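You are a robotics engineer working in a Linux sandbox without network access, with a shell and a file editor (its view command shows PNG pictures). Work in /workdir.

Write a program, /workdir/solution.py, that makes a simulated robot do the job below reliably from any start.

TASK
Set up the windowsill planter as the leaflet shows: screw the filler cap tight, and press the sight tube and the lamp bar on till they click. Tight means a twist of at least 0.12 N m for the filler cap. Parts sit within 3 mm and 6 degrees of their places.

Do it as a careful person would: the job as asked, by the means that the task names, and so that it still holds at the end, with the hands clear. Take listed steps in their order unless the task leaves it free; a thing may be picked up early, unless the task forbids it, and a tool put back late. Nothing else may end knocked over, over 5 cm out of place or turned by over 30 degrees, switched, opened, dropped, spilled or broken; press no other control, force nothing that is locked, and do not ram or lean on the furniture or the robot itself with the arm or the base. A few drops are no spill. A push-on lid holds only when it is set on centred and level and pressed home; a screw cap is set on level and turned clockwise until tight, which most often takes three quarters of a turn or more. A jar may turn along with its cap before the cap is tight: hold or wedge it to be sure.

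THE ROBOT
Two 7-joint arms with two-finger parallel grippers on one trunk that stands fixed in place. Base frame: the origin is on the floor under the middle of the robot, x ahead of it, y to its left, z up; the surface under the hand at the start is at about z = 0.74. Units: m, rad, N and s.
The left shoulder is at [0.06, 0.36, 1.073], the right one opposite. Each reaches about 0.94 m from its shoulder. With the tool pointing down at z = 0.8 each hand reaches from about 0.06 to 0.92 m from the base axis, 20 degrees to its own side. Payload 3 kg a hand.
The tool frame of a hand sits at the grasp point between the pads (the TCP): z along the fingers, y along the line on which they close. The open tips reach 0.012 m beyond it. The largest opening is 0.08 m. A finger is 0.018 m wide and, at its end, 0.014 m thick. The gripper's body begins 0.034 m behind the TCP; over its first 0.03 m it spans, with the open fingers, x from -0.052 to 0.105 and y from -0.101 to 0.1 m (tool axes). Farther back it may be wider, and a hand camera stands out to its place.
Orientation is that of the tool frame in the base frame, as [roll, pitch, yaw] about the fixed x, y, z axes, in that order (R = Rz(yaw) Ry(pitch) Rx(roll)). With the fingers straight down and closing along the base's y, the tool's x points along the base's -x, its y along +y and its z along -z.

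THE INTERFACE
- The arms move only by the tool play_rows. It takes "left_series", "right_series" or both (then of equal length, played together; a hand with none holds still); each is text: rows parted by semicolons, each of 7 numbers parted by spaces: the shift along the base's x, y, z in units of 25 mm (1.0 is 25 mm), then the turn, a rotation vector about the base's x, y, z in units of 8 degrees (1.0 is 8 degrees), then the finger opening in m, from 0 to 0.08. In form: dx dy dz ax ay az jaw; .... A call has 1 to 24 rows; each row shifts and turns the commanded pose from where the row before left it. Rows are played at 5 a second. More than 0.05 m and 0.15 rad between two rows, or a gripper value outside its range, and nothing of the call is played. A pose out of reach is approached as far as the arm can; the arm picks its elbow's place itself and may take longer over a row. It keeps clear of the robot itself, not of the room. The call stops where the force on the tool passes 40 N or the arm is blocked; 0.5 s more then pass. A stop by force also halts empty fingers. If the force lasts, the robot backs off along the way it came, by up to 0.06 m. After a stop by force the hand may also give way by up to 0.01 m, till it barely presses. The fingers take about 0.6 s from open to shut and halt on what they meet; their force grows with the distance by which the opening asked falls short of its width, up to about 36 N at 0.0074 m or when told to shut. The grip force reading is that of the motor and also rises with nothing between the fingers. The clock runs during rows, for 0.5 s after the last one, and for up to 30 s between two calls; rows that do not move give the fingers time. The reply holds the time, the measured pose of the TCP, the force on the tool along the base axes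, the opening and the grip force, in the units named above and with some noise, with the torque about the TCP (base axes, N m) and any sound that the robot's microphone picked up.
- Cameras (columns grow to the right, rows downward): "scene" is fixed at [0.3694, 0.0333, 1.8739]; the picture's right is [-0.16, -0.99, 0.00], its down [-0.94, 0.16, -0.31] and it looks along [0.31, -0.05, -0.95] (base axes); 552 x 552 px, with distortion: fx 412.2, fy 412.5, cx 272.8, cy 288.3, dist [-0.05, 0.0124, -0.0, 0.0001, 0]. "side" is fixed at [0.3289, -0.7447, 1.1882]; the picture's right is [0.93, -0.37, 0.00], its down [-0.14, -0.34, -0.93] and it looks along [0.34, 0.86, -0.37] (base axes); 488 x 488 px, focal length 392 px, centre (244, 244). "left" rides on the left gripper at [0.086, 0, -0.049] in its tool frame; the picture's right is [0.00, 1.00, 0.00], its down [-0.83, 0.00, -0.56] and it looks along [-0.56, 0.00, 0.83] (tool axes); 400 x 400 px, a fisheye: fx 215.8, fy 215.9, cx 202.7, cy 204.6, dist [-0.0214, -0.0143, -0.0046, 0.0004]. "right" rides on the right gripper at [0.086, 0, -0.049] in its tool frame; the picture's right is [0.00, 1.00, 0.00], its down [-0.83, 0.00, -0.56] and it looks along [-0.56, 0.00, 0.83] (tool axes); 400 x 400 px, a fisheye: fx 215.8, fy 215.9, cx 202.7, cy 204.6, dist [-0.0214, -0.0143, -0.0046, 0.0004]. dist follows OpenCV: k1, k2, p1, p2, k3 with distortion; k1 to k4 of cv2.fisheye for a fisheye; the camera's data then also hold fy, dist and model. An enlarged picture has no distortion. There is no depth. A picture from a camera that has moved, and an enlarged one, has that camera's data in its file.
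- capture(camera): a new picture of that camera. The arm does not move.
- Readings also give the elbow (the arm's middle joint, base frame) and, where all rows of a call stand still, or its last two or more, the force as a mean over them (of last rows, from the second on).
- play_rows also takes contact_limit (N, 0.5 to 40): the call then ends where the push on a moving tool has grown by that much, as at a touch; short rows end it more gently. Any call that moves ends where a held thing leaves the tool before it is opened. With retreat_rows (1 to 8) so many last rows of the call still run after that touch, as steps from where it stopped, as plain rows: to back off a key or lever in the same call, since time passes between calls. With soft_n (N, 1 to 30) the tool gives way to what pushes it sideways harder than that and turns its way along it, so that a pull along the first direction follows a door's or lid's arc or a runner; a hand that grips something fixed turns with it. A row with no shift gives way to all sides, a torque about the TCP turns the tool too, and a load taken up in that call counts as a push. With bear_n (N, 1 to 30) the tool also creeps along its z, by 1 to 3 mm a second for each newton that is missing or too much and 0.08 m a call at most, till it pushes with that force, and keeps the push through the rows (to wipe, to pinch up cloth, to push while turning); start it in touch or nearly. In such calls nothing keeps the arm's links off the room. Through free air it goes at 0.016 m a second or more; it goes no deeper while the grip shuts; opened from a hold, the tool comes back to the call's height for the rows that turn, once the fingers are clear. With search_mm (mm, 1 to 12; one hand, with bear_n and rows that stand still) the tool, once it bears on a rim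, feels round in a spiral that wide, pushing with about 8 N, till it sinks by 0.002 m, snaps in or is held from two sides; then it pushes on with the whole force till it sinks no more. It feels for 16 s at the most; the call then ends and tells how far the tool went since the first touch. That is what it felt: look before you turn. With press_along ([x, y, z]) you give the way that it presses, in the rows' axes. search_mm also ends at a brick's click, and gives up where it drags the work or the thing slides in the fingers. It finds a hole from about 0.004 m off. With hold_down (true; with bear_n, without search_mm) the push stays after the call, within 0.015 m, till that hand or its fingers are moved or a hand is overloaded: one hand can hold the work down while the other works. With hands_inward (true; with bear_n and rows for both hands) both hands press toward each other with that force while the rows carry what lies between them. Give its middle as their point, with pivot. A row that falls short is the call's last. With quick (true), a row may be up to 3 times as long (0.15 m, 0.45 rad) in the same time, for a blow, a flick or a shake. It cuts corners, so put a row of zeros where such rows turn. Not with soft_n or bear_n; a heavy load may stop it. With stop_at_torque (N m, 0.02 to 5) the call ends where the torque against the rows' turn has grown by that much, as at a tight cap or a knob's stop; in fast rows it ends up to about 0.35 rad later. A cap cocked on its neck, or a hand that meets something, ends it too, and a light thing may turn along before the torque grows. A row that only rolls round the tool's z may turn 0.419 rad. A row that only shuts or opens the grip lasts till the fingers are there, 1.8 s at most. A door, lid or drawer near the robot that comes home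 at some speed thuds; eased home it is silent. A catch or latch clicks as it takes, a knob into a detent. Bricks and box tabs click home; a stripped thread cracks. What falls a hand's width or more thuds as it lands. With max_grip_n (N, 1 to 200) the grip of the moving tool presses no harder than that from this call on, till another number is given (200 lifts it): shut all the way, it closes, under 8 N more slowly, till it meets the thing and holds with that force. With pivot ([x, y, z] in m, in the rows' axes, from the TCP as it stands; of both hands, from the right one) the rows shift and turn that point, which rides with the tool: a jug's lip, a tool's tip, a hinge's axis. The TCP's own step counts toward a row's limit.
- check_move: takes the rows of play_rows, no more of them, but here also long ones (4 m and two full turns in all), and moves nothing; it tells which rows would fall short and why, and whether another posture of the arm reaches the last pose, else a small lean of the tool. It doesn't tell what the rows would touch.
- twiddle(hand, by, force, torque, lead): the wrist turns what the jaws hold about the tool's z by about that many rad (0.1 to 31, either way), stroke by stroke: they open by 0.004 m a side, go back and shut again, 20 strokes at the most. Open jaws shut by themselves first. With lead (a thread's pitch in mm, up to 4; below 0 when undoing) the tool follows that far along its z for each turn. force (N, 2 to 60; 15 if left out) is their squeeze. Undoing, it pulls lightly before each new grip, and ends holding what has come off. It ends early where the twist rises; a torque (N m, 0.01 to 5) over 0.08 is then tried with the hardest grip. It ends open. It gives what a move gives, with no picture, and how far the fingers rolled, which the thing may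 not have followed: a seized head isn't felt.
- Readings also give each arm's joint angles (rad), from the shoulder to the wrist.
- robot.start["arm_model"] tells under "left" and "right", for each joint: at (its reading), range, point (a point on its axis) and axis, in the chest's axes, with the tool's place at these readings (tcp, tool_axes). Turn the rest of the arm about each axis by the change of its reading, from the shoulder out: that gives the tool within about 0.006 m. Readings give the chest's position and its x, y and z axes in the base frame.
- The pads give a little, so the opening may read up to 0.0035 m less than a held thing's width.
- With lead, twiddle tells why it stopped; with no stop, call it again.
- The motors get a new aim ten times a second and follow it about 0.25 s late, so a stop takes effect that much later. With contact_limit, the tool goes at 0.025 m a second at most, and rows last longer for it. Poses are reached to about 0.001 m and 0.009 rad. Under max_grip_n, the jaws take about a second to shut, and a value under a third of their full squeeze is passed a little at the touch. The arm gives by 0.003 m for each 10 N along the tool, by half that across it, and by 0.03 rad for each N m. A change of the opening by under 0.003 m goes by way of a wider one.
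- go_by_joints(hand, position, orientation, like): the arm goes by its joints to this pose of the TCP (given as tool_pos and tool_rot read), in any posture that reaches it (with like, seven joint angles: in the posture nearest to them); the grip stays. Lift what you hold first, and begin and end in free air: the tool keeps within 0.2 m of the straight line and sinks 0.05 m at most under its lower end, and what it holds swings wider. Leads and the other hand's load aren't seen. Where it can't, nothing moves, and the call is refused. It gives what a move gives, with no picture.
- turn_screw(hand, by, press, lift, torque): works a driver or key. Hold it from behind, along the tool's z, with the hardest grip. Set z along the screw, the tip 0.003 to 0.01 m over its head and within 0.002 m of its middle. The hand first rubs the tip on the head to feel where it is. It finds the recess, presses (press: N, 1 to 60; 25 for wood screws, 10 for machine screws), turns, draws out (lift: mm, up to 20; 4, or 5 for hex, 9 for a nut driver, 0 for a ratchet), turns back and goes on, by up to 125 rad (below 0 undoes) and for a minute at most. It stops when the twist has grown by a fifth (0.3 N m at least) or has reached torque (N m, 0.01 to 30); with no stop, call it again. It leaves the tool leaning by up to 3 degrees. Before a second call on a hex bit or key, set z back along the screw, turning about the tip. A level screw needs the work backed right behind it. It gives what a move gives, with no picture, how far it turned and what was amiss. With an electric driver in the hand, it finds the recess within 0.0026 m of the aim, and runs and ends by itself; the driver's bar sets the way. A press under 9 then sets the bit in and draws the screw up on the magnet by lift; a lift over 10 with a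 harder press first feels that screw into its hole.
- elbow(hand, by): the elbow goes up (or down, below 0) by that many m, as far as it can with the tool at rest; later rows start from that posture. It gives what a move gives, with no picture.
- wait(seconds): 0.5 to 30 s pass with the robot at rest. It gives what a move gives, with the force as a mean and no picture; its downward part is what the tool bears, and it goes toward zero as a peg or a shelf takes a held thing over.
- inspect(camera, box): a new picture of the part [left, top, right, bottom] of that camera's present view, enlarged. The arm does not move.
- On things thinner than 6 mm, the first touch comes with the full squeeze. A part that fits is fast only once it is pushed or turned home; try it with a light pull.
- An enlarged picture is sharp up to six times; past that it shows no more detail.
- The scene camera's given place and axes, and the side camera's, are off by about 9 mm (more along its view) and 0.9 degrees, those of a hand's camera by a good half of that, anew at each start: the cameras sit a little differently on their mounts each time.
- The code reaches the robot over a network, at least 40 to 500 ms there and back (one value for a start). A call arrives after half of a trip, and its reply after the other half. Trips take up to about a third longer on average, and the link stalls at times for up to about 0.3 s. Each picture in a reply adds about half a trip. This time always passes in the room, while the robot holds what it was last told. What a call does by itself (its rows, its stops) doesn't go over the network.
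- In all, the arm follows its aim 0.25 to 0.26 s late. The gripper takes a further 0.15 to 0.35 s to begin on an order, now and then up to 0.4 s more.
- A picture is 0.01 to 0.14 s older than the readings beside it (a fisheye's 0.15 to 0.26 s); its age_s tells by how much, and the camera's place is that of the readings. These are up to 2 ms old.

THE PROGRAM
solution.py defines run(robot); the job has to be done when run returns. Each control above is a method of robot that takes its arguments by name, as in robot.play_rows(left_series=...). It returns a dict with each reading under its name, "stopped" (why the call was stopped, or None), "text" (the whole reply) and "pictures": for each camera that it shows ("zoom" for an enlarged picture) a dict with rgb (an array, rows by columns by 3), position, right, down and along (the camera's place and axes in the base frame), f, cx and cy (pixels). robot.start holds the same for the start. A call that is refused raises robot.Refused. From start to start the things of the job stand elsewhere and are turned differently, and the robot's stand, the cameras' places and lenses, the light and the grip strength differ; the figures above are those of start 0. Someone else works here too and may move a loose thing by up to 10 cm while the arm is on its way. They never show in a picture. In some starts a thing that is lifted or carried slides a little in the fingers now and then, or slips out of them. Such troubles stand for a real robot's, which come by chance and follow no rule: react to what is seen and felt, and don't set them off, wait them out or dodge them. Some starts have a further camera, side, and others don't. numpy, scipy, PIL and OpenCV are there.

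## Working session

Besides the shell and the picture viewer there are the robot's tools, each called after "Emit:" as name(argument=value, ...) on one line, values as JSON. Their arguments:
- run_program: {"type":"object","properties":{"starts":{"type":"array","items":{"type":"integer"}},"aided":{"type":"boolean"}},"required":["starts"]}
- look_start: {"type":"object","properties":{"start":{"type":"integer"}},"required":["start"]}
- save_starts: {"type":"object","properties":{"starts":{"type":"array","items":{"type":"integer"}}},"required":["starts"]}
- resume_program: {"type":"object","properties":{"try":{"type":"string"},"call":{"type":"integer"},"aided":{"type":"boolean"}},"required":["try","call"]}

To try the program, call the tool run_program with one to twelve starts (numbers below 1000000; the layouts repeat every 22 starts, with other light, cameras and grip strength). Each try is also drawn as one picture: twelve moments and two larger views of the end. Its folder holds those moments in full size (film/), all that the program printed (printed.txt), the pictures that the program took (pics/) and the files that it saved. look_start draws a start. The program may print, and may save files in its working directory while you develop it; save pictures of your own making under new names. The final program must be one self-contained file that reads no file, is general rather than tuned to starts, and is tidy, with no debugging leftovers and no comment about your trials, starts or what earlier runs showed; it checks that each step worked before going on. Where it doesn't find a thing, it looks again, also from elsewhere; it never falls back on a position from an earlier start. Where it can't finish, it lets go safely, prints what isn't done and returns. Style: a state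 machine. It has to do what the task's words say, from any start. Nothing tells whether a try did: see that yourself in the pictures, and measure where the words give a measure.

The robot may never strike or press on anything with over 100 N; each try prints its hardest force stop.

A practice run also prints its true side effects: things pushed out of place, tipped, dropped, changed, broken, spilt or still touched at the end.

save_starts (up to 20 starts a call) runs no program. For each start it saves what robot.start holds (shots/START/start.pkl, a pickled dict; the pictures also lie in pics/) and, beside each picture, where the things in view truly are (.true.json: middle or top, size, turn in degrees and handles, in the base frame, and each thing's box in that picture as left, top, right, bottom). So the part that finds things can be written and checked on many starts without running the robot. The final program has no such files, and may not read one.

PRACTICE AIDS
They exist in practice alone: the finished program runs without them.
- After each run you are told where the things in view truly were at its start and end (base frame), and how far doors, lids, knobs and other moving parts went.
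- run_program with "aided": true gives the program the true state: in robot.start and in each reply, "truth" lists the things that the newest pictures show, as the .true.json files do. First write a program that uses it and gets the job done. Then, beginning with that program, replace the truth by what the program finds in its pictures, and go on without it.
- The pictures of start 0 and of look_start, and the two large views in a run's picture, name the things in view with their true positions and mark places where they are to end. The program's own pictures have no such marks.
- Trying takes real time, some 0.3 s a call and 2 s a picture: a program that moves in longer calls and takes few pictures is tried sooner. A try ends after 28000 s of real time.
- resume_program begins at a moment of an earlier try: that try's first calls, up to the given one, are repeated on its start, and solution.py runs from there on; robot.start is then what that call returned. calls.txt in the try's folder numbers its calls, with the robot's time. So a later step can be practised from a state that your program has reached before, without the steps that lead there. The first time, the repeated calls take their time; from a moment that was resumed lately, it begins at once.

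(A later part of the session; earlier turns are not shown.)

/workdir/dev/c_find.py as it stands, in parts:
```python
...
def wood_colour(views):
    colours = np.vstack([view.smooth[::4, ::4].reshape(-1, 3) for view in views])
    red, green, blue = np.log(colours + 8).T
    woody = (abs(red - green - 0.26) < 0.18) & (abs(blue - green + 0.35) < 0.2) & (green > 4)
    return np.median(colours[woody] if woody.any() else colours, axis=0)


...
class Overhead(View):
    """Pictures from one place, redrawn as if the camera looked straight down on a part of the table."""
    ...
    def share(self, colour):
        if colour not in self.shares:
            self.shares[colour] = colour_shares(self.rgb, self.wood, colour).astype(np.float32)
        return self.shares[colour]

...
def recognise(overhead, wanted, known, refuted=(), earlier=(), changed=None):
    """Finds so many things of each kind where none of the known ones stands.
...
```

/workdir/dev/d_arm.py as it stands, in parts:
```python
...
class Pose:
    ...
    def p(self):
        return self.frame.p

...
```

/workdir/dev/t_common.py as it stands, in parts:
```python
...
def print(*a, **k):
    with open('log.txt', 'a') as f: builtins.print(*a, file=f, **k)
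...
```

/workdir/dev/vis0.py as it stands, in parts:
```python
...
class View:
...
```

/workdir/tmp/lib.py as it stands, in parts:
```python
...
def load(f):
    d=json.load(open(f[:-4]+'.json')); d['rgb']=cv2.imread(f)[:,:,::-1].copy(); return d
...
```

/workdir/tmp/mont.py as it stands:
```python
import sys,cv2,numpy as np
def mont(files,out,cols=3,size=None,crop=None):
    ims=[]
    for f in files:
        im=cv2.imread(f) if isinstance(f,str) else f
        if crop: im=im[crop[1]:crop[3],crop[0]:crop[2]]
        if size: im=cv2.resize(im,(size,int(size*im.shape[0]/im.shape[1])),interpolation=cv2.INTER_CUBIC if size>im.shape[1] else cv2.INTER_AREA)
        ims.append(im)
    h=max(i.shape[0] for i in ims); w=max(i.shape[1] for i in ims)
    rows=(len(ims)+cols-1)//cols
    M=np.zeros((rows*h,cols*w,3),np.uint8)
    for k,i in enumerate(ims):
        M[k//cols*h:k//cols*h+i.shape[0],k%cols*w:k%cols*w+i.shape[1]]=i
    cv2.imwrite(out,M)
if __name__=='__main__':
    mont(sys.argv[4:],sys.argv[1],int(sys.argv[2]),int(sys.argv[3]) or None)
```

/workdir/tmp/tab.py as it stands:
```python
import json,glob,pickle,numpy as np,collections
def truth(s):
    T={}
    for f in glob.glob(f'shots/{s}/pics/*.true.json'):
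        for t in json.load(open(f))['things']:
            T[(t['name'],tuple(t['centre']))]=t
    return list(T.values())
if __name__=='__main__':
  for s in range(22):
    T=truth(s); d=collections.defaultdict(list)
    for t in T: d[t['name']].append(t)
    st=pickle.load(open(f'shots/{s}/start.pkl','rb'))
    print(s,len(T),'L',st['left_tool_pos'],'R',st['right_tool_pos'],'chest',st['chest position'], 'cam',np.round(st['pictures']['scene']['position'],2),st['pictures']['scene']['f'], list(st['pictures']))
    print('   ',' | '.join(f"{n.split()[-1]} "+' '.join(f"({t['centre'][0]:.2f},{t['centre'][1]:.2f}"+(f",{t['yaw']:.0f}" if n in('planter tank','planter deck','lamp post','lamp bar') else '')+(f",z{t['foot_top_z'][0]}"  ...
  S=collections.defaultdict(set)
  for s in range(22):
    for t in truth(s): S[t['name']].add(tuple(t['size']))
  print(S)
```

```bash
cd /workdir; for s in 2 5 7; do echo "== $s"; grep -h "DROPPED\|examined\|ASIDE\|EXC\|GIVEN\|WATCHDOG\|NO DROP\|REACH\|passed its\|lean [-]*[01]\.[6-9]\|lean [-]*1\.\|^search" runs/029_start$s/log.txt | cut -c1-200; done
```

```text
== 2
DROPPED float at [360. 500.] [([0.402, 0.509, 0.751], 97)]
   examined float #73 kept [401.8 508.7 750.9] sup 0.88 err [-0.2 -0.3 -0.1] tilt 98.0/97
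  plan float left worth 3.13 at 0.363,0.501 h 0.21 lean 0.14 -> h 1.55 open 25 ASIDE 0.36,0.56
  plan float left worth 3.13 at 0.363,0.501 h 0.21 lean 0.15 -> h 1.55 open 25 ASIDE 0.36,0.56
  EXC Trouble("stopped in row 2 (left hand): the force on the tool changed by as much as was asked; the commanded pose now lies on the row's line, as far along as the tool got") ['pick:1686', '_settle
   examined float #94 kept [401.7 508.7 751. ] sup 0.88 err [-0.3 -0.3 -0. ] tilt 98.0/97
  plan float left worth 2.99 at 0.363,0.501 h -2.97 lean -0.14 -> h -1.55 open 25 ASIDE 0.36,0.56
  plan float left worth 2.99 at 0.363,0.501 h -2.97 lean -0.14 -> h -1.55 open 25 ASIDE 0.36,0.56
  plan float left worth 2.08 at 0.360,0.560 h -1.55 lean -0.24 -> h 1.22 open 25 ASIDE 0.46,0.40
  plan float left worth 2.08 at 0.358,0.561 h -1.56 lean -0.24 -> h 1.25 open 25 ASIDE 0.46,0.40
  EXC Trouble("stopped in row 2 (left hand): the force on the tool changed by as much as was asked; the commanded pose now lies on the row's line, as far along as the tool got") ['pick:1686', '_settle
GIVEN UP float
  EXC Trouble('the deck is not where it was') ['pick:1681', 'confirm:1417']
   examined deck #153 kept [660.5 424.  755.5] sup 0.93 err [-0.5 -1.  -0.5] tilt 0.3/0 yaw -0.2
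DROPPED tube at [460. 100.] [([0.454, 0.095, 0.755], 90)]
   examined tube #204 kept [454.7  94.7 753.6] sup 1.00 err [ 0.7 -0.3 -1.4] tilt 90.3/90
  plan tube left worth 2.23 at 0.465,0.118 h -1.99 lean 0.63 -> h -2.09 open 44 
  plan tube left worth 2.23 at 0.464,0.118 h -2.00 lean 0.64 -> h -2.09 open 44 
DROPPED pot at [410. 450.] [([0.412, 0.264, 0.761], 0), ([0.627, 0.319, 0.765], 0), ([0.409, 0.463, 0.761], 79)]
   examined pot #258 kept [409.7 462.4 760. ] sup 1.00 err [ 0.7 -0.6 -1. ] tilt 80.4/79
DROPPED seedling at [410. 150.] [([0.424, -0.092, 0.774], 0), ([0.42, 0.172, 0.755], 87), ([0.813, -0.162, 0.778], 0)]
   examined pot #310 kept [409.8 462.3 760.7] sup 1.00 err [ 0.8 -0.7 -0.3] tilt 80.1/79
   examined seedling #312 kept [415.6 162.3 755.1] sup 1.00 err [-0.5  0.1  1.2] tilt 84.1/87
DROPPED dome at [360.  -0.] [([0.459, -0.254, 0.772], 0), ([0.662, -0.147, 0.776], 0), ([0.32, 0.031, 0.768], 90)]
   examined pot #361 kept [409.8 462.5 760.5] sup 1.00 err [ 0.8 -0.5 -0.5] tilt 80.0/79
   examined seedling #363 kept [415.4 162.4 755. ] sup 1.00 err [-0.7  0.2  1.1] tilt 84.2/87
   examined dome #365 kept [343.1  44.6 765.4] sup 0.75 err [ 1.9 -1.1 -3.9] tilt 87.1/90
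DROPPED post at [ 360. -250.] [([0.411, -0.172, 0.748], 90)]
   examined post #414 kept [ 413.5 -173.5  735.4] sup 0.93 err [  2.5  -1.5 -12.6] tilt 83.3/90 yaw 6.4
   examined pot #417 kept [409.8 462.6 759.9] sup 1.00 err [ 0.8 -0.4 -1.1] tilt 80.0/79
   examined seedling #419 kept [415.6 162.2 755. ] sup 1.00 err [-0.5  0.   1.1] tilt 84.3/87
   examined dome #421 kept [342.8  44.6 766.1] sup 0.86 err [ 1.7 -1.2 -3.5] tilt 86.3/90
  plan post left worth 2.46 at 0.336,-0.238 h 0.69 lean 0.20 -> h -1.57 open 29 ASIDE 0.36,-0.25
  plan post left worth 2.46 at 0.331,-0.235 h 0.67 lean 0.27 -> h -1.57 open 29 ASIDE 0.36,-0.25
  plan post right worth 2.34 at 0.360,-0.249 h -1.57 lean 0.62 -> h 3.14 open 29 ASIDE 0.41,-0.25
  plan post right worth 2.16 at 0.359,-0.248 h 1.57 lean -0.30 -> h -0.00 open 29 ASIDE 0.41,-0.25
== 5
DROPPED float at [360. 450.] [([0.389, 0.476, 0.751], 97)]
   examined post #69 kept [ 781.8 -320.   841.5] sup 0.94 err [ 2.8  1.  -3.5] tilt 0.0/0 yaw 0.5
   examined float #72 kept [388.2 476.7 750.4] sup 0.84 err [-0.8  0.7 -0.6] tilt 97.6/97
  plan float left worth 2.07 at 0.361,0.448 h -2.35 lean -0.25 -> h 0.70 open 25 ASIDE 0.36,0.30
  plan float left worth 2.07 at 0.361,0.448 h -2.35 lean -0.27 -> h 0.70 open 25 ASIDE 0.36,0.30
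DROPPED tube at [410. 350.] [([0.417, 0.346, 0.755], 90)]
   examined post #163 kept [ 785.9 -318.6  841.9] sup 0.89 err [ 6.9  2.4 -3.1] tilt 2.6/0 yaw 3.5
   examined tube #166 kept [417.  347.1 753.5] sup 0.98 err [ 0.   1.1 -1.5] tilt 91.4/90
DROPPED pot at [510. 550.] [([0.585, 0.31, 0.765], 0), ([0.67, 0.31, 0.765], 0), ([0.522, 0.546, 0.761], 79)]
   examined post #215 kept [ 784.2 -319.1  843.2] sup 0.94 err [ 5.2  1.9 -1.8] tilt 2.7/0 yaw 3.0
   examined pot #218 kept [522.8 546.4 758.7] sup 1.00 err [ 0.8  0.4 -2.3] tilt 80.6/79
DROPPED seedling at [360. 300.] [([0.361, 0.277, 0.755], 87), ([0.6, -0.256, 0.778], 0), ([0.683, -0.255, 0.778], 0)]
   examined post #265 kept [ 784.8 -318.6  842.6] sup 0.87 err [ 5.8  2.4 -2.4] tilt 2.9/0 yaw 6.0
   examined seedling #268 kept [358.8 287.6 756.1] sup 1.00 err [-1.1  0.   1.6] tilt 87.4/87
   examined pot #270 kept [522.6 546.2 758.9] sup 1.00 err [ 0.6  0.2 -2.1] tilt 80.4/79
     #307   REACH F [-0.2  0.   0.1] z0.8988
   examined post #322 kept [ 782.5 -319.4  845.2] sup 0.91 err [3.5 1.6 0.2] tilt 3.9/0 yaw 4.5
   examined dome #326 kept [768.9 108.2 798.1] sup 0.86 err [-0.1  0.2  0.3] tilt 0.0/0
   examined seedling #328 kept [358.6 287.5 755.8] sup 1.00 err [-1.3 -0.   1.3] tilt 87.2/87
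   examined pot #330 kept [522.2 546.5 758.8] sup 1.00 err [ 0.2  0.5 -2.2] tilt 80.6/79
DROPPED post at [ 360. -250.] [([0.401, -0.303, 0.748], 90)]
   examined post #380 REFUTED [ 391.6 -313.4  749. ] sup 0.64 err [ -9.4 -10.4   1. ] tilt 90.0/90 yaw 0.7
   examined seedling #383 kept [358.5 287.5 756.1] sup 0.99 err [-1.5  0.   1.6] tilt 87.0/87
   examined pot #385 kept [522.9 546.1 758.8] sup 1.00 err [ 0.9  0.1 -2.2] tilt 80.7/79
search t=912 #385 cpu 273 post
search_seat t=978 #437 cpu 304 post
  EXC Trouble('no post is to be seen') ['search_seat:1634']
   examined post #449 kept [ 400.5 -300.3  746.5] sup 0.87 err [-0.5  2.7 -1.5] tilt 86.1/90 yaw -2.2
   examined seedling #452 kept [359.  287.1 755.5] sup 0.96 err [-0.9 -0.4  0.9] tilt 87.6/87
   examined pot #454 kept [522.6 546.4 758.7] sup 1.00 err [ 0.6  0.4 -2.3] tilt 80.7/79
  plan post right worth 2.45 at 0.354,-0.209 h -1.11 lean 0.61 -> h 4.01 open 29 
  EXC Trouble('stopped in row 2 (right hand): the held thing left the tool; the commanded pose is now the measured one') ['align:1732', 'travel:1535', 'move:897']
GIVEN UP post
== 7
DROPPED float at [ 360. -100.] [([0.359, -0.145, 0.751], 97)]
   examined float #72 kept [ 359.4 -145.2  749.3] sup 0.92 err [ 0.4 -0.2 -1.7] tilt 98.5/97
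  plan float right worth 3.10 at 0.358,-0.106 h 1.64 lean -0.15 -> h 1.59 open 25 ASIDE 0.41,-0.16
  plan float right worth 3.10 at 0.357,-0.106 h 1.63 lean -0.15 -> h 1.59 open 25 ASIDE 0.41,-0.16
  plan float right worth 2.14 at 0.410,-0.160 h 1.59 lean -0.24 -> h 1.75 open 25 ASIDE 0.41,-0.15
  plan float right worth 2.14 at 0.412,-0.159 h 1.58 lean -0.24 -> h 1.72 open 25 ASIDE 0.41,-0.15
DROPPED tube at [410. 600.] [([0.417, 0.597, 0.755], 90)]
   examined tube #188 kept [417.4 597.6 754.1] sup 0.87 err [ 0.4  0.6 -0.9] tilt 90.8/90
  plan tube left worth 2.24 at 0.392,0.596 h 0.08 lean 0.64 -> h -2.19 open 44 
  plan tube left worth 2.24 at 0.392,0.596 h 0.07 lean 0.66 -> h -2.19 open 44 
DROPPED pot at [360. 400.] [([0.357, 0.415, 0.761], 79), ([0.735, 0.3, 0.765], 0), ([0.805, 0.301, 0.765], 0)]
   examined pot #243 kept [356.6 414.3 759.7] sup 1.00 err [-0.4 -0.7 -1.3] tilt 79.9/79
DROPPED seedling at [ 360. -150.] [([0.786, -0.052, 0.774], 0), ([0.382, -0.145, 0.755], 87), ([0.726, -0.166, 0.778], 0)]
   examined pot #296 kept [356.7 414.2 759.6] sup 1.00 err [-0.3 -0.8 -1.4] tilt 80.0/79
   examined seedling #299 kept [ 372.4 -147.1  754. ] sup 1.00 err [ 0.7  0.4 -0.8] tilt 89.3/87
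     #332 the force on the tool passed its limit at 40 N (the readings are from    F [-0.9 -0.4  0.1] z0.9015
PRINT Setback: stopped in row 24 (left hand): the force on the tool passed its limit at 40 N (the readings are from after the stop); the commanded pose is now the measured one
   examined pot #350 kept [356.9 414.1 759.6] sup 0.98 err [-0.1 -0.9 -1.4] tilt 80.2/79
   examined dome #352 kept [705.3 162.4 796.6] sup 0.86 err [ 0.3  0.4 -1.2] tilt 0.0/0
   examined seedling #355 kept [ 372.4 -147.3  753.9] sup 1.00 err [ 0.7  0.2 -1. ] tilt 89.3/87
DROPPED post at [ 410. -300.] [([0.358, -0.248, 0.748], 90)]
   examined post #407 kept [ 361.3 -246.5  750.6] sup 0.91 err [3.3 1.5 2.6] tilt 87.6/90 yaw 0.7
   examined pot #410 kept [356.5 414.3 759.6] sup 1.00 err [-0.5 -0.7 -1.4] tilt 79.9/79
   examined seedling #413 kept [ 372.5 -146.9  753.8] sup 1.00 err [ 0.8  0.6 -1.2] tilt 89.8/87
```

```bash
cd /workdir; for s in 10 3 92; do echo "== $s"; grep -h "DROPPED\|examined [ft]\|ASIDE\|EXC\|GIVEN\|WATCHDOG\|NO DROP\|REACH\|passed its\|lean [-]*[01]\.[6-9]\|lean [-]*1\.\|^search" runs/029_start$s/log.txt | cut -c1-170 | uniq | head -48; done
```

```text
== 10
DROPPED float at [ 360. -450.] [([0.381, -0.415, 0.751], 97)]
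   examined float #71 kept [ 382.1 -415.5  748.9] sup 0.92 err [ 1.1 -0.5 -2.1] tilt 96.5/97
  plan float right worth 3.11 at 0.363,-0.450 h 1.04 lean 0.12 -> h -0.02 open 25 ASIDE 0.37,-0.50
  plan float right worth 3.12 at 0.361,-0.449 h 1.02 lean 0.13 -> h -0.02 open 25 ASIDE 0.37,-0.50
  plan float right worth 2.06 at 0.370,-0.500 h 3.16 lean -0.24 -> h -0.35 open 25 ASIDE 0.41,-0.35
  plan float right worth 2.06 at 0.370,-0.498 h 3.15 lean -0.25 -> h -0.37 open 25 ASIDE 0.41,-0.35
  EXC Trouble("stopped in row 2 (right hand): the force on the tool changed by as much as was asked; the commanded pose now lies on the row's line, as far along as the to
   examined float #110 kept [ 410.5 -498.9  749.5] sup 0.86 err [ 0.5 -0.9 -1.5] tilt 97.2/97
  plan float right worth 3.11 at 0.371,-0.498 h -0.03 lean 0.13 -> h -1.55 open 25 ASIDE 0.36,-0.46
  plan float right worth 3.11 at 0.371,-0.498 h -0.03 lean 0.11 -> h -1.55 open 25 ASIDE 0.36,-0.46
  plan float right worth 2.12 at 0.360,-0.460 h 1.57 lean -0.24 -> h -0.35 open 25 ASIDE 0.41,-0.35
  plan float right worth 2.12 at 0.359,-0.460 h 1.57 lean -0.24 -> h -0.30 open 25 ASIDE 0.41,-0.35
DROPPED tube at [410. 400.] [([0.416, 0.4, 0.755], 90)]
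   examined tube #220 kept [416.2 400.8 752.5] sup 0.98 err [ 0.2  0.8 -2.5] tilt 90.4/90
  EXC Trouble('the tube does not go in') ['lower:1774']
   examined tube #334 kept [416.3 400.8 750.6] sup 0.98 err [ 0.3 -0.2 -4.4] tilt 94.6/90
  plan cap left worth 3.08 at 0.550,0.312 h -0.17 lean -0.00 -> h -0.35 open 49 ASIDE 0.36,0.25
  plan cap left worth 3.08 at 0.548,0.312 h -0.17 lean -0.00 -> h -0.35 open 49 ASIDE 0.36,0.25
  plan pot right worth 1.38 at 0.777,0.123 h 3.49 lean 0.50 -> h -0.35 open 60 ASIDE 0.36,-0.45
  plan pot right worth 1.50 at 0.779,0.124 h 3.49 lean 0.50 -> h -0.35 open 60 ASIDE 0.36,-0.45
  plan pot right worth 3.20 at 0.484,0.141 h 0.87 lean -0.00 -> h 1.05 open 60 ASIDE 0.36,0.10
  plan pot right worth 3.20 at 0.484,0.140 h 0.87 lean -0.00 -> h 1.05 open 60 ASIDE 0.36,0.10
  plan cap right worth 3.20 at 0.361,0.249 h 1.05 lean -0.00 -> h 1.05 open 49 ASIDE 0.41,0.25
  plan cap right worth 3.20 at 0.361,0.250 h 1.05 lean -0.00 -> h 1.05 open 49 ASIDE 0.41,0.25
  plan cap right worth 3.20 at 0.410,0.250 h 1.05 lean -0.00 -> h 1.05 open 49 ASIDE 0.41,0.25
  plan cap right worth 3.20 at 0.411,0.251 h 1.05 lean -0.00 -> h 1.05 open 49 ASIDE 0.41,0.25
  plan cap right worth 3.20 at 0.410,0.250 h 1.05 lean -0.00 -> h 1.05 open 49 ASIDE 0.41,0.25
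  plan cap right worth 3.20 at 0.411,0.251 h 1.05 lean -0.00 -> h 1.05 open 49 ASIDE 0.41,0.25
  plan cap right worth 3.20 at 0.410,0.250 h 1.05 lean -0.00 -> h 1.05 open 49 ASIDE 0.41,0.25
  plan cap right worth 3.20 at 0.412,0.251 h 1.05 lean -0.00 -> h 1.05 open 49 ASIDE 0.41,0.25
  plan cap right worth 3.20 at 0.410,0.250 h 1.05 lean -0.00 -> h 1.05 open 49 ASIDE 0.41,0.25
  plan cap right worth 3.20 at 0.410,0.251 h 1.05 lean -0.00 -> h 1.05 open 49 ASIDE 0.41,0.25
  plan cap right worth 3.20 at 0.410,0.250 h 1.05 lean -0.00 -> h 1.05 open 49 ASIDE 0.41,0.25
  plan cap right worth 3.20 at 0.411,0.252 h 1.05 lean -0.00 -> h 1.05 open 49 ASIDE 0.41,0.25
  plan cap right worth 3.20 at 0.410,0.250 h 1.05 lean -0.00 -> h 1.05 open 49 ASIDE 0.41,0.25
  plan cap right worth 3.20 at 0.405,0.252 h 1.05 lean -0.00 -> h 1.05 open 49 ASIDE 0.41,0.25
  plan cap right worth 3.20 at 0.410,0.250 h 1.05 lean -0.00 -> h 1.05 open 49 ASIDE 0.41,0.25
  plan cap right worth 3.20 at 0.411,0.252 h 1.05 lean -0.00 -> h 1.05 open 49 ASIDE 0.41,0.25
  plan cap right worth 3.20 at 0.410,0.250 h 1.05 lean -0.00 -> h 1.05 open 49 ASIDE 0.41,0.25
  plan cap right worth 3.20 at 0.411,0.250 h 1.05 lean -0.00 -> h 1.05 open 49 ASIDE 0.41,0.25
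  plan cap right worth 3.20 at 0.410,0.250 h 1.05 lean -0.00 -> h 1.05 open 49 ASIDE 0.41,0.25
  plan cap right worth 3.20 at 0.410,0.251 h 1.05 lean -0.00 -> h 1.05 open 49 ASIDE 0.41,0.25
  plan cap right worth 3.20 at 0.410,0.250 h 1.05 lean -0.00 -> h 1.05 open 49 ASIDE 0.41,0.25
  plan cap right worth 3.20 at 0.410,0.251 h 1.05 lean -0.00 -> h 1.05 open 49 ASIDE 0.41,0.25
  plan cap right worth 3.20 at 0.410,0.250 h 1.05 lean -0.00 -> h 1.05 open 49 ASIDE 0.41,0.25
  plan cap right worth 3.20 at 0.410,0.251 h 1.05 lean -0.00 -> h 1.05 open 49 ASIDE 0.41,0.25
  plan cap right worth 3.20 at 0.410,0.250 h 1.05 lean -0.00 -> h 1.05 open 49 ASIDE 0.41,0.25
  plan cap right worth 3.20 at 0.412,0.249 h 1.05 lean -0.00 -> h 1.05 open 49 ASIDE 0.41,0.25
== 3
DROPPED float at [ 360. -450.] [([0.366, -0.418, 0.751], 97)]
   examined float #72 kept [ 367.7 -419.2  747.9] sup 1.00 err [ 1.7 -1.2 -3.1] tilt 94.0/97
  plan float right worth 3.10 at 0.361,-0.458 h 1.38 lean 0.07 -> h -0.02 open 25 ASIDE 0.37,-0.50
  plan float right worth 3.10 at 0.357,-0.457 h 1.32 lean 0.14 -> h -0.02 open 25 ASIDE 0.37,-0.50
  plan float right worth 2.07 at 0.370,-0.500 h 3.16 lean -0.24 -> h -0.00 open 25 ASIDE 0.41,-0.40
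  plan float right worth 2.07 at 0.370,-0.511 h 3.24 lean -0.26 -> h -0.03 open 25 ASIDE 0.41,-0.40
  EXC Trouble("stopped in row 2 (right hand): the force on the tool changed by as much as was asked; the commanded pose now lies on the row's line, as far along as the to
   examined float #112 kept [ 410.8 -509.1  748.2] sup 0.84 err [ 0.8 -1.1 -2.8] tilt 96.9/97
  plan float right worth 3.15 at 0.371,-0.513 h 0.07 lean 0.12 -> h -0.02 open 25 ASIDE 0.32,-0.45
  plan float right worth 3.15 at 0.371,-0.512 h 0.08 lean 0.11 -> h -0.02 open 25 ASIDE 0.32,-0.45
  EXC Trouble("stopped in row 2 (right hand): the force on the tool changed by as much as was asked; the commanded pose now lies on the row's line, as far along as the to
GIVEN UP float
DROPPED tube at [410. 300.] [([0.414, 0.296, 0.755], 90)]
   examined tube #181 REFUTED [ 719.3 -520.7  767. ] sup 0.59 err [ 305.3 -816.7   12. ] tilt 0.0/90
search t=465 #181 cpu 127 tube
   examined tube #213 kept [415.  296.6 753.3] sup 0.99 err [ 1.   0.6 -1.7] tilt 92.6/90
DROPPED pot at [410. 400.] [([0.59, 0.278, 0.765], 0), ([0.418, 0.409, 0.761], 79), ([0.732, 0.309, 0.765], 0)]
DROPPED seedling at [ 360. -300.] [([0.574, -0.176, 0.778], 0), ([0.379, -0.283, 0.755], 87), ([0.487, -0.142, 0.774], 0)]
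DROPPED dome at [410. 150.] [([0.791, 0.011, 0.772], 0), ([0.495, -0.03, 0.772], 0), ([0.421, 0.127, 0.768], 90)]
search t=917 #379 cpu 217 dome
DROPPED post at [410. -50.] [([0.475, 0.002, 0.748], 90)]
search t=1132 #470 cpu 278 post
  plan post left worth 3.06 at 0.396,-0.063 h -2.46 lean 0.07 -> h 0.00 open 29 ASIDE 0.46,-0.10
  plan post left worth 3.03 at 0.397,-0.063 h -2.46 lean 0.02 -> h 0.00 open 29 ASIDE 0.46,-0.10
  plan post right worth 2.19 at 0.461,-0.100 h 0.00 lean 0.00 -> h 1.57 open 29 ASIDE 0.51,-0.05
  plan post right worth 2.35 at 0.464,-0.100 h 0.01 lean 0.03 -> h 1.57 open 29 ASIDE 0.51,-0.05
== 92
DROPPED float at [410. 400.] [([0.412, 0.427, 0.751], 97)]
   examined float #74 kept [412.8 427.1 748.6] sup 0.97 err [ 0.8  0.1 -2.4] tilt 96.6/97
  plan float left worth 2.09 at 0.418,0.388 h -1.46 lean -0.24 -> h 1.40 open 25 ASIDE 0.41,0.35
  plan float left worth 2.10 at 0.417,0.387 h -1.46 lean -0.25 -> h 1.25 open 25 ASIDE 0.41,0.35
DROPPED tube at [360. 500.] [([0.361, 0.497, 0.755], 90)]
   examined tube #165 kept [363.7 498.2 748.3] sup 0.98 err [ 2.7  1.2 -6.7] tilt 93.0/90
  plan tube left worth 1.98 at 0.370,0.474 h 1.84 lean 0.67 -> h -2.05 open 44 
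  plan tube left worth 2.52 at 0.368,0.474 h 1.87 lean 0.66 -> h -2.05 open 44 
  EXC Trouble('the tube does not go in') ['lower:1774']
   examined tube #280 kept [359.6 498.8 748.1] sup 0.96 err [ 3.6  0.8 -6.9] tilt 86.0/90
  plan pot left worth 3.19 at 0.559,0.390 h -0.00 lean -0.00 -> h -0.87 open 60 ASIDE 0.36,-0.00
  plan pot left worth 3.19 at 0.557,0.388 h 0.00 lean -0.00 -> h -0.87 open 60 ASIDE 0.36,-0.00
  plan pot left worth 3.20 at 0.360,-0.000 h -0.87 lean -0.00 -> h -0.87 open 60 ASIDE 0.36,-0.00
  plan pot left worth 3.20 at 0.360,0.001 h -0.87 lean -0.00 -> h -0.87 open 60 ASIDE 0.36,-0.00
  plan pot left worth 3.20 at 0.360,-0.000 h -0.87 lean -0.00 -> h -0.87 open 60 ASIDE 0.36,-0.00
  plan pot left worth 3.20 at 0.359,-0.001 h -0.87 lean -0.00 -> h -0.87 open 60 ASIDE 0.36,-0.00
  plan pot left worth 3.20 at 0.360,-0.000 h -0.87 lean -0.00 -> h -0.87 open 60 ASIDE 0.36,-0.00
  plan pot left worth 3.20 at 0.361,0.000 h -0.87 lean -0.00 -> h -0.87 open 60 ASIDE 0.36,-0.00
  plan pot left worth 3.20 at 0.360,-0.000 h -0.87 lean -0.00 -> h -0.87 open 60 ASIDE 0.36,-0.00
  plan pot left worth 3.20 at 0.360,-0.001 h -0.87 lean -0.00 -> h -0.87 open 60 ASIDE 0.36,-0.00
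  plan pot left worth 3.20 at 0.360,-0.000 h -0.87 lean -0.00 -> h -0.87 open 60 ASIDE 0.36,-0.00
  plan pot left worth 3.20 at 0.359,-0.001 h -0.87 lean -0.00 -> h -0.87 open 60 ASIDE 0.36,-0.00
  plan pot left worth 3.20 at 0.360,-0.000 h -0.87 lean -0.00 -> h -0.87 open 60 ASIDE 0.36,-0.00
  plan pot left worth 3.20 at 0.359,-0.000 h -0.87 lean -0.00 -> h -0.87 open 60 ASIDE 0.36,-0.00
  plan pot left worth 3.20 at 0.360,-0.000 h -0.87 lean -0.00 -> h -0.87 open 60 ASIDE 0.36,-0.00
  plan pot left worth 3.20 at 0.360,0.000 h -0.87 lean -0.00 -> h -0.87 open 60 ASIDE 0.36,-0.00
  plan pot left worth 3.20 at 0.360,-0.000 h -0.87 lean -0.00 -> h -0.87 open 60 ASIDE 0.36,-0.00
  plan pot left worth 3.20 at 0.359,-0.000 h -0.87 lean -0.00 -> h -0.87 open 60 ASIDE 0.36,-0.00
  plan pot left worth 3.20 at 0.360,-0.000 h -0.87 lean -0.00 -> h -0.87 open 60 ASIDE 0.36,-0.00
  plan pot left worth 3.20 at 0.360,-0.001 h -0.87 lean -0.00 -> h -0.87 open 60 ASIDE 0.36,-0.00
  plan pot left worth 3.20 at 0.360,-0.000 h -0.87 lean -0.00 -> h -0.87 open 60 ASIDE 0.36,-0.00
  plan pot left worth 3.20 at 0.360,0.000 h -0.87 lean -0.00 -> h -0.87 open 60 ASIDE 0.36,-0.00
  plan pot left worth 3.20 at 0.360,-0.000 h -0.87 lean -0.00 -> h -0.87 open 60 ASIDE 0.36,-0.00
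  plan pot left worth 3.20 at 0.360,-0.001 h -0.87 lean -0.00 -> h -0.87 open 60 ASIDE 0.36,-0.00
  plan pot left worth 3.20 at 0.360,-0.000 h -0.87 lean -0.00 -> h -0.87 open 60 ASIDE 0.36,-0.00
  plan pot left worth 3.20 at 0.359,-0.000 h -0.87 lean -0.00 -> h -0.87 open 60 ASIDE 0.36,-0.00
  plan pot left worth 3.20 at 0.360,-0.000 h -0.87 lean -0.00 -> h -0.87 open 60 ASIDE 0.36,-0.00
  plan pot left worth 3.20 at 0.359,0.001 h -0.87 lean -0.00 -> h -0.87 open 60 ASIDE 0.36,-0.00
  plan pot left worth 3.20 at 0.360,-0.000 h -0.87 lean -0.00 -> h -0.87 open 60 ASIDE 0.36,-0.00
  plan pot left worth 3.20 at 0.361,-0.000 h -0.87 lean -0.00 -> h -0.87 open 60 ASIDE 0.36,-0.00
  plan pot left worth 3.20 at 0.360,-0.000 h -0.87 lean -0.00 -> h -0.87 open 60 ASIDE 0.36,-0.00
  plan pot left worth 3.20 at 0.360,-0.001 h -0.87 lean -0.00 -> h -0.87 open 60 ASIDE 0.36,-0.00
  plan pot left worth 3.20 at 0.360,-0.000 h -0.87 lean -0.00 -> h -0.87 open 60 ASIDE 0.36,-0.00
WATCHDOG ['_run_module_as_main', '_run_code', '<module>', 'run', 'state', 'approach', 'look', 'call', 'call', '_answer', 'nap', '_late']
```

```bash
cd /workdir; sed -n '/^329 /,/^335 /p' runs/029_start7/calls.log | cut -c1-200; echo; sed -n '/^305 /,/^308 /p' runs/029_start5/calls.log | cut -c1-200; echo; sed -n '/^74 /,/^83 /p' runs/029_start2/calls.log | cut -c1-200; echo;  sed -n '/^458 /,/^466 /p' runs/029_start5/calls.log | cut -c1-200
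```

```text
329 708.1 real 1.3 go<move<settle<_settled l rows 2 [705.  160.2 807.6] h -0.35 F [0.7 0.6 0.2] M [0.0, 0.03, 0.0] w 28.8  
   settled in 1 goal [703.9 160.3 806.7] err [ 1.1 -0.1  0.9] rot [-2.1 -4.6 -3.5]
330 709.3 real 1.0 set_jaw<pick<state<run l rows 1 [705.1 160.2 807.8] h -0.35 F [0.5 0.4 0.6] M [-0.02, 0.01, 0.01] w 13.7  
331 710.9 real 1.7 go<move<pick<state l rows 5 [704.6 159.6 855.5] h -0.35 F [ 1.2  0.9 -1.3] M [0.01, 0.01, 0.02] w 13.7  
332 717.1 real 5.6 go<move<travel<drop l rows 24 [376.8 578.  901.5] h 1.95 F [-0.9 -0.4  0.1] M [0.01, 0.03, -0.01] w 13.7 stopped in row 24 (left hand): the force on the tool passed its limit at 40 
333 722.5 real 5.1 go<put_back<recover<state l rows 24 [656.5 221.7 898.8] h -0.01 F [-0.6  0.5 -0.2] M [-0.02, 0.02, 0.01] w 13.7  
334 724.9 real 2.2 go<put_back<recover<state l rows 9 [705.6 159.3 855. ] h -0.35 F [0.3 0.5 0.4] M [0.03, 0.01, -0.03] w 13.7  
335 728.6 real 3.2 go<put_back<recover<state l rows 14 [707.1 161.4 807.8] h -0.35 F [ 0.2 -0.3  0.2] M [-0.02, 0.03, 0.04] w 13.7 stopped in row 14 (left hand): the force on the tool changed by as mu

305 693.4 real 1.5 go<move<pick<state l rows 5 [767.2 108.6 854.1] h -0.35 F [ 1.2  0.2 -0.3] M [-0.03, 0.0, 0.01] w 13.8  
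306 699.3 real 5.8 go<move<travel<drop l rows 24 [ 370.1 -235.6  899.3] h -2.71 F [-0.3  0.5  0.9] M [-0.01, -0.02, -0.04] w 13.8  
307 700.1 real 1.1 go<move<travel<drop l rows 8 [ 364.6 -241.1  898.8] h -2.74 F [-0.2  0.   0.1] M [0.03, -0.01, 0.0] w 13.8  
308 705.6 real 5.4 go<put_back<recover<state l rows 24 [707.   56.2 899.6] h -0.70 F [-0.5 -0.2  0.1] M [0.01, -0.01, -0.02] w 13.8  

74 204.6 real 6.1 go<move<travel<go_to_see l rows 8 [379.1 505.2 869.3] h 0.21 F [0.2 0.3 0.8] M [-0.03, 0.0, 0.02] w 25.9  
75 204.6 real 2.1 approach<state<run<<module> capture
76 207.8 real 2.3 go<move<travel<pick l rows 9 [425.5 514.9 803.6] h 0.22 F [ 0.5  0.4 -0.2] M [-0.02, 0.0, 0.0] w 25.9  
77 207.8 real 1.5 pick<state<run<<module> inspect
78 209.7 real 1.5 go<move<settle<_settled l rows 2 [425.5 515.2 800.3] h 0.21 F [-0.7  0.1  0.3] M [-0.01, 0.0, 0.0] w 25.9  
   settled in 1 goal [426.2 514.9 800.3] err [-0.7  0.3 -0. ] rot [-0.7  0.6  2.2]
79 212.2 real 2.2 go<move<pick<state l rows 9 [425.9 516.4 761.1] h 0.21 F [ 0.5  0.3 -0.2] M [-0.05, -0.04, 0.0] w 25.9  
80 213.4 real 1.0 go<move<settle<_settled l rows 2 [426.  516.2 757.4] h 0.21 F [0.2 0.3 0.7] M [0.01, -0.03, -0.04] w 25.9 stopped in row 2 (left hand): the force on the tool changed by as much as wa
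81 215.2 real 1.7 go<put_back<recover<state l rows 5 [425.7 515.8 806. ] h 0.21 F [ 0.7 -0.1 -0.6] M [-0.01, 0.01, 0.0] w 25.9  
82 218.3 real 2.6 go<move<park<survey l rows 12 [ 289.9  569.3 1048.5] h 0.30 F [0.6 0.2 0. ] M [-0.03, 0.0, -0.04] w 25.9  
83 218.3 real 2.3 survey<state<run<<module> capture

458 1061.8 real 2.9 go<move<travel<pick r rows 14 [ 435.6 -371.6  806. ] h -1.11 F [ 0.2  0.2 -0.6] M [0.0, 0.03, -0.02] w 30.1  
459 1061.8 real 1.3 pick<state<run<<module> capture
460 1064.0 real 1.4 go<move<settle<_settled r rows 3 [ 437.8 -375.2  797.7] h -1.11 F [-0.1  0.6 -0.2] M [0.02, 0.01, -0.01] w 30.1  
461 1065.0 real 0.7 go<move<settle<_settled r rows 2 [ 436.7 -375.5  798.9] h -1.11 F [-0.9 -0.3  0.1] M [-0.01, 0.02, -0.01] w 30.1  
   settled in 2 goal [ 436.3 -374.9  798.4] err [ 0.4 -0.6  0.5] rot [-4.6  3.7  6.1]
462 1067.4 real 1.5 go<move<pick<state r rows 9 [ 436.4 -374.6  759.3] h -1.11 F [-1.2  1.4  0.5] M [0.03, -0.04, 0.02] w 30.1  
463 1068.4 real 0.7 go<move<settle<_settled r rows 2 [ 436.7 -374.7  755.4] h -1.11 F [-0.7 -0.3  0.1] M [0.01, 0.0, 0.02] w 30.1  
   settled in 1 goal [ 436.3 -374.9  754.4] err [0.4 0.2 1. ] rot [-4.6  3.7  6.1]
464 1069.6 real 1.1 set_jaw<pick<state<run r rows 1 [ 436.6 -375.1  755.4] h -1.11 F [0.6 0.3 0.1] M [-0.07, 0.03, -0.02] w 15.6  
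465 1071.1 real 1.7 go<move<pick<state r rows 5 [ 436.6 -374.8  803.3] h -1.11 F [ 0.8  0.3 -0.7] M [-0.01, -0.02, 0.01] w 16.0  
466 1072.3 real 0.9 go<move<travel<align r rows 24 [ 433.9 -374.6  812.5] h -1.11 F [-1.4  0.5  1.9] M [-0.1, -0.13, -0.07] w 0.0 stopped in row 2 (right hand): the held thing left the tool; the comma
```

View /workdir/runs/029_start7/film.png

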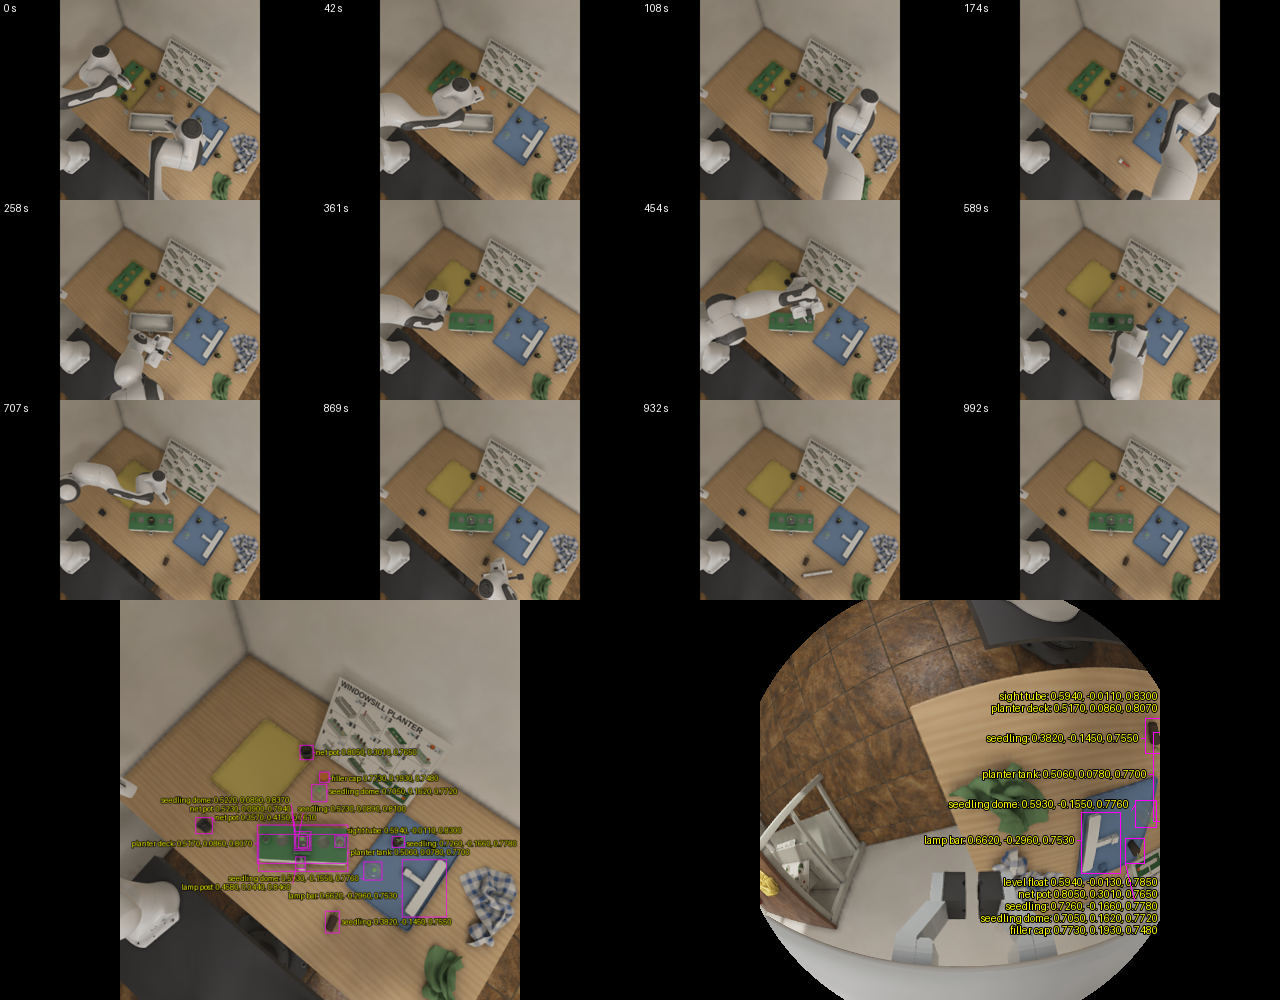

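```bash
cd /workdir; grep -h "sink short\|see_held" runs/029_start10/log.txt | sed -n 7,16p | cut -c1-150; echo; grep -h "sink short\|see_held" runs/029_start92/log.txt | sed -n 7,14p | cut -c1-150; echo; grep -h "fit \(c_pick\|pick\|c_refresh\) .*/\(9.\|8.\|7.\)\b" runs/029_*/log.txt | cut -c8-150 | head -40
```

```text
   fit see_held     float    #[83] sup 0.84 n[199] moved [-0.3 -0.9 20. ] err [ 0.7 -0.5  0.6] tilt 97.4/97
   fit see_held     float    #[83] sup 0.57 n[226] moved [1.5 1.  6. ] err [ 0.9 -0.1 -5.1] tilt 106.0/97
   fit see_held     float    #[83] sup 0.31 n[227] moved [-1.5  0.9 -0.5] err [  1.    1.  -17.9] tilt 84.6/97
   fit see_held     float    #[83] sup 0.59 n[233] moved [ 0.8  2.  -0.4] err [ 0.8 -0.  -6. ] tilt 108.0/97
   fit see_held     float    #[83] sup 0.35 n[233] moved [ 2.3 -1.4  8.2] err [  2.5  -1.5 -18.7] tilt 99.7/97
   fit see_held     float    #[83] sup 0.30 n[235] moved [0.8 1.5 3.8] err [  2.1   1.5 -24.8] tilt 91.9/97
   fit see_held     float    #[83] sup 0.36 n[238] moved [ 2.6 -0.5  0.5] err [  2.6  -1.3 -21.4] tilt 102.7/97
   fit see_held     float    #[83] sup 0.23 n[236] moved [-0.7  1.9 -0. ] err [  1.8   2.  -30.6] tilt 84.8/97
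   fit see_held     float    #[83] sup 0.33 n[241] moved [ 1.9  0.6 -2.3] err [  2.   -1.  -20.4] tilt 107.5/97
  sink short -1.0 try 0 off [0.1 0.2] F [-0.4 -0.3 -0.2]

   fit see_held     tube     #[179] sup 0.85 n[185] moved [-0.5 -0.7 -0. ] err [-0.3 -1.8  0.2] tilt 1.0/179
   fit see_held     tube     #[179] sup 0.85 n[182] moved [ 1.   2.2 -0.4] err [-0.3 -1.7  0.8] tilt 4.4/179
   fit see_held     tube     #[179] sup 0.84 n[184] moved [-1.1 -0.4  0.4] err [ 0.2  0.1 -0.2] tilt 5.5/179
   fit see_held     tube     #[179] sup 0.84 n[181] moved [ 2.7  5.3 -1.8] err [-0.4 -2.   1.1] tilt 6.1/179
   fit see_held     tube     #[179] sup 0.85 n[183] moved [-2.8 -3.4  1.5] err [-0.1 -0.4  0.7] tilt 9.9/179
   fit see_held     tube     #[179] sup 0.77 n[203] moved [-0.7 -0.9  6.3] err [-0.4 -1.9 -6.5] tilt 1.4/179
   fit see_held     tube     #[179] sup 0.77 n[213] moved [0.5 1.1 1.1] err [ -0.4  -2.1 -10.7] tilt 6.2/179
   fit see_held     tube     #[179] sup 0.74 n[221] moved [-1.4 -2.2  2.8] err [ -0.7  -2.4 -10.8] tilt 7.4/179

c_refresh    float    #[73] sup 0.85 n[154] moved [-1.7  1.3  1. ] err [-0.   0.4 -1.6] tilt 97.2/97
c_pick       float    #[75] sup 0.90 n[340] moved [-0.1 -0.4  2.5] err [-0.2  0.1  0.5] tilt 97.7/97
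pick         float    #[75, 73] sup 0.88 n[340, 156] moved [-0.1 -0.1 -0.5] err [-0.2  0.   0.3] tilt 97.4/97
c_refresh    float    #[90] sup 0.86 n[155] moved [-0.   2.  -1.6] err [-0.1 -0.4 -0.6] tilt 97.5/97
c_pick       float    #[93] sup 0.98 n[245] moved [0.2 0.  0.8] err [ 0.2 -0.5  0.5] tilt 97.0/97
pick         float    #[93, 90] sup 0.95 n[246, 155] moved [-0.4  0.  -0.1] err [-0.3 -0.5  0. ] tilt 97.4/97
c_refresh    float    #[112] sup 0.81 n[155] moved [ 0.   0.3 -1.9] err [ 0.6 -0.6 -2.6] tilt 96.0/97
c_pick       float    #[114] sup 0.90 n[247] moved [-0.5  0.3  4.1] err [-0.  -0.3  0.4] tilt 97.6/97
pick         float    #[114, 112] sup 0.83 n[246, 157] moved [-0.1  0.1 -0.5] err [-0.2 -0.3  0.1] tilt 97.2/97
c_refresh    float    #[131] sup 0.96 n[166] moved [-0.6  0.5 -1.6] err [ 0.6  0.5 -0.1] tilt 96.7/97
c_pick       float    #[133] sup 0.99 n[247] moved [-0.2 -1.   0.6] err [ 0.4 -0.5  0.4] tilt 96.7/97
pick         float    #[133, 131] sup 0.99 n[247, 166] moved [ 0.   0.9 -0.2] err [ 0.4  0.4 -0.3] tilt 97.3/97
c_refresh    tube     #[222] sup 0.94 n[121] moved [ 0.1 -0.2  0.1] err [ 0.3  0.5 -2.9] tilt 91.5/90
c_pick       tube     #[224] sup 1.00 n[264] moved [-1.4 -0.2  2.6] err [-1.2  0.6  0.5] tilt 89.6/90
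pick         tube     #[224, 222] sup 0.92 n[264, 123] moved [-0.1  0.  -0. ] err [-1.2  0.6  0.6] tilt 89.3/90
c_refresh    float    #[75] sup 0.88 n[149] moved [-0.3 -0.1  0.2] err [-0.6 -0.4 -0. ] tilt 98.2/97
c_pick       float    #[77] sup 0.89 n[246] moved [0.4 0.4 0.2] err [-0.1 -0.   0.4] tilt 97.8/97
pick         float    #[77, 75] sup 0.90 n[247, 150] moved [-0.  -0.1 -0.9] err [-0.1 -0.2 -0.2] tilt 97.4/97
c_refresh    float    #[96] sup 0.88 n[152] moved [ 0.1 -0.1  0.1] err [-0.1 -0.3  0. ] tilt 98.0/97
c_pick       float    #[99] sup 0.99 n[236] moved [ 1.  -0.   0.3] err [ 1.  -0.4  1.3] tilt 96.7/97
pick         float    #[99, 96] sup 0.96 n[247, 152] moved [-1.1 -0.1 -0.3] err [-0.1 -0.4  0.2] tilt 97.8/97
c_refresh    float    #[116] sup 0.99 n[160] moved [-1.6  0.3 -1.5] err [-0.2 -0.7  0.1] tilt 96.5/97
c_pick       float    #[118] sup 1.00 n[244] moved [0.7 0.6 0.8] err [ 0.4 -0.1  0.6] tilt 97.0/97
pick         float    #[118, 116] sup 0.96 n[242, 160] moved [-0.1 -0.4 -0.1] err [ 0.2 -0.6  0.3] tilt 97.2/97
c_refresh    tube     #[206] sup 0.98 n[125] moved [-0.6  0.1  0.6] err [-0.  -0.1 -1.2] tilt 91.2/90
c_pick       tube     #[208] sup 1.00 n[261] moved [-0.2  0.1  1.5] err [-0.1  0.   0.2] tilt 91.5/90
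pick         tube     #[208, 206] sup 0.99 n[261, 125] moved [0.1 0.1 0.3] err [-0.   0.1  0.1] tilt 92.3/90
c_refresh    post     #[423] sup 0.95 n[249] moved [-4.2  2.5 13.1] err [ 0.1 -0.4 -6.2] tilt 87.1/90 yaw 5.2
c_pick       post     #[425] sup 0.98 n[163] moved [-4.1 -2.9 12.2] err [-4.1 -3.  -0.6] tilt 90.8/90 yaw 5.4
pick         post     #[425, 423] sup 0.74 n[159, 255] moved [ 1.3  0.6 -4.2] err [-2.7 -2.6 -0.6] tilt 88.4/90 yaw 5.2
c_refresh    post     #[441] sup 0.97 n[225] moved [-1.1  0.1  1.8] err [-0.8 -1.8 -0. ] tilt 91.5/90 yaw 0.2
c_pick       post     #[444] sup 1.00 n[244] moved [ 0.3  1.8 -2.9] err [-0.5 -0.1  0. ] tilt 89.9/90 yaw 0.2
pick         post     #[444, 441] sup 0.94 n[244, 227] moved [-0.3 -1.3  0.3] err [-0.7 -1.3  0.6] tilt 89.7/90 yaw 0.2
c_refresh    float    #[74] sup 0.86 n[148] moved [-3.2  1.5  3.5] err [ 0.3 -0.3 -2.2] tilt 97.8/97
c_pick       float    #[76] sup 0.89 n[245] moved [-0.1 -0.1  2. ] err [-0.1 -0.3 -0.3] tilt 97.9/97
pick         float    #[76, 74] sup 0.86 n[245, 147] moved [ 0.  -0.1 -0.4] err [-0.1 -0.4 -0.5] tilt 97.6/97
c_refresh    float    #[91] sup 0.76 n[148] moved [ -0.5 -11.1  -1.2] err [-0.7 -0.  -0.5] tilt 97.7/97
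c_pick       float    #[94] sup 0.95 n[240] moved [ 0.8 -0.8 -0.7] err [ 0.2 -0.1 -0.6] tilt 97.0/97
pick         float    #[94, 91] sup 0.89 n[239, 147] moved [-0.5  0.  -0.2] err [-0.4 -0.2 -1.1] tilt 97.3/97
c_refresh    float    #[114] sup 0.76 n[148] moved [ 0.1  0.9 -2. ] err [ 0.9  0.1 -4.3] tilt 96.2/97
```

```bash
cd /workdir; cat > tmp/t_w1.py <<'EOF'
from lib import *
for s in range(22):
    st=pickle.load(open(f'shots/{s}/start.pkl','rb')); v=View(st['pictures']['scene'])
    T=json.load(open(f'shots/{s}/pics/000_scene.true.json'))['things']
    o=Overhead([v],wood_colour([v]),(0.24,-0.8),(1.2,1.2),0.003)
    W=o.share('wood')*o.covered; G=o.ground
    rows=(G[:,0,0]>0.85)&(G[:,0,0]<0.98); prof=W[rows].mean(0); cov=o.covered[rows].mean(0); ys=G[0,:,1]
    i=np.flatnonzero(prof>0.5)[0]
    o2=Overhead([v],wood_colour([v]),(0.24,-0.62),(1.15,0.78)); L=recognise(o2,Counter(['leaflet']),[])
    print(s,'edge %.3f'%ys[i],'covered beyond %.1f'%cov[max(i-8,0)],'leaflet',L[0].frame.p[:2] if L else None, 'delta %.2f'%(ys[i]-L[0].frame.p[1]) if L else '')
EOF
cd tmp; export OMP_NUM_THREADS=1; timeout 300 python3 t_w1.py
```

```text
0 edge 0.759 covered beyond 0.0 leaflet [0.87 0.14] delta 0.62
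1 edge 0.588 covered beyond 0.0 leaflet [0.83 0.14] delta 0.45
2 edge 0.687 covered beyond 0.3 leaflet [0.85 0.08] delta 0.61
3 edge 0.729 covered beyond 0.0 leaflet [0.86 0.01] delta 0.72
4 edge 0.651 covered beyond 0.0 leaflet [0.86 0.14] delta 0.51
5 edge 0.618 covered beyond 0.4 leaflet [0.84 0.05] delta 0.56
6 edge 0.681 covered beyond 0.3 leaflet [0.9  0.08] delta 0.60
7 edge 0.765 covered beyond 1.0 leaflet [0.86 0.06] delta 0.70
8 edge 0.738 covered beyond 0.0 leaflet [0.86 0.16] delta 0.58
9 edge 0.687 covered beyond 0.3 leaflet [0.84 0.1 ] delta 0.59
10 edge 0.519 covered beyond 0.0 leaflet [0.84 0.03] delta 0.49
11 edge 0.585 covered beyond 0.0 leaflet [0.91 0.1 ] delta 0.49
12 edge 0.711 covered beyond 1.0 leaflet [ 0.91 -0.03] delta 0.74
13 edge 0.621 covered beyond 0.0 leaflet [0.6 0.1] delta 0.52
14 edge 0.642 covered beyond 0.0 leaflet [0.93 0.05] delta 0.60
15 edge 0.615 covered beyond 0.0 leaflet [0.87 0.04] delta 0.58
16 edge 0.771 covered beyond 1.0 leaflet [0.86 0.03] delta 0.74
17 edge 0.744 covered beyond 1.0 leaflet [0.89 0.03] delta 0.72
18 edge 0.639 covered beyond 0.0 leaflet [0.55 0.15] delta 0.49
19 edge 0.933 covered beyond 1.0 leaflet [0.85 0.21] delta 0.72
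20 edge 0.885 covered beyond 0.3 leaflet [0.92 0.15] delta 0.74
21 edge 0.540 covered beyond 0.2 leaflet [0.84 0.04] delta 0.50
```

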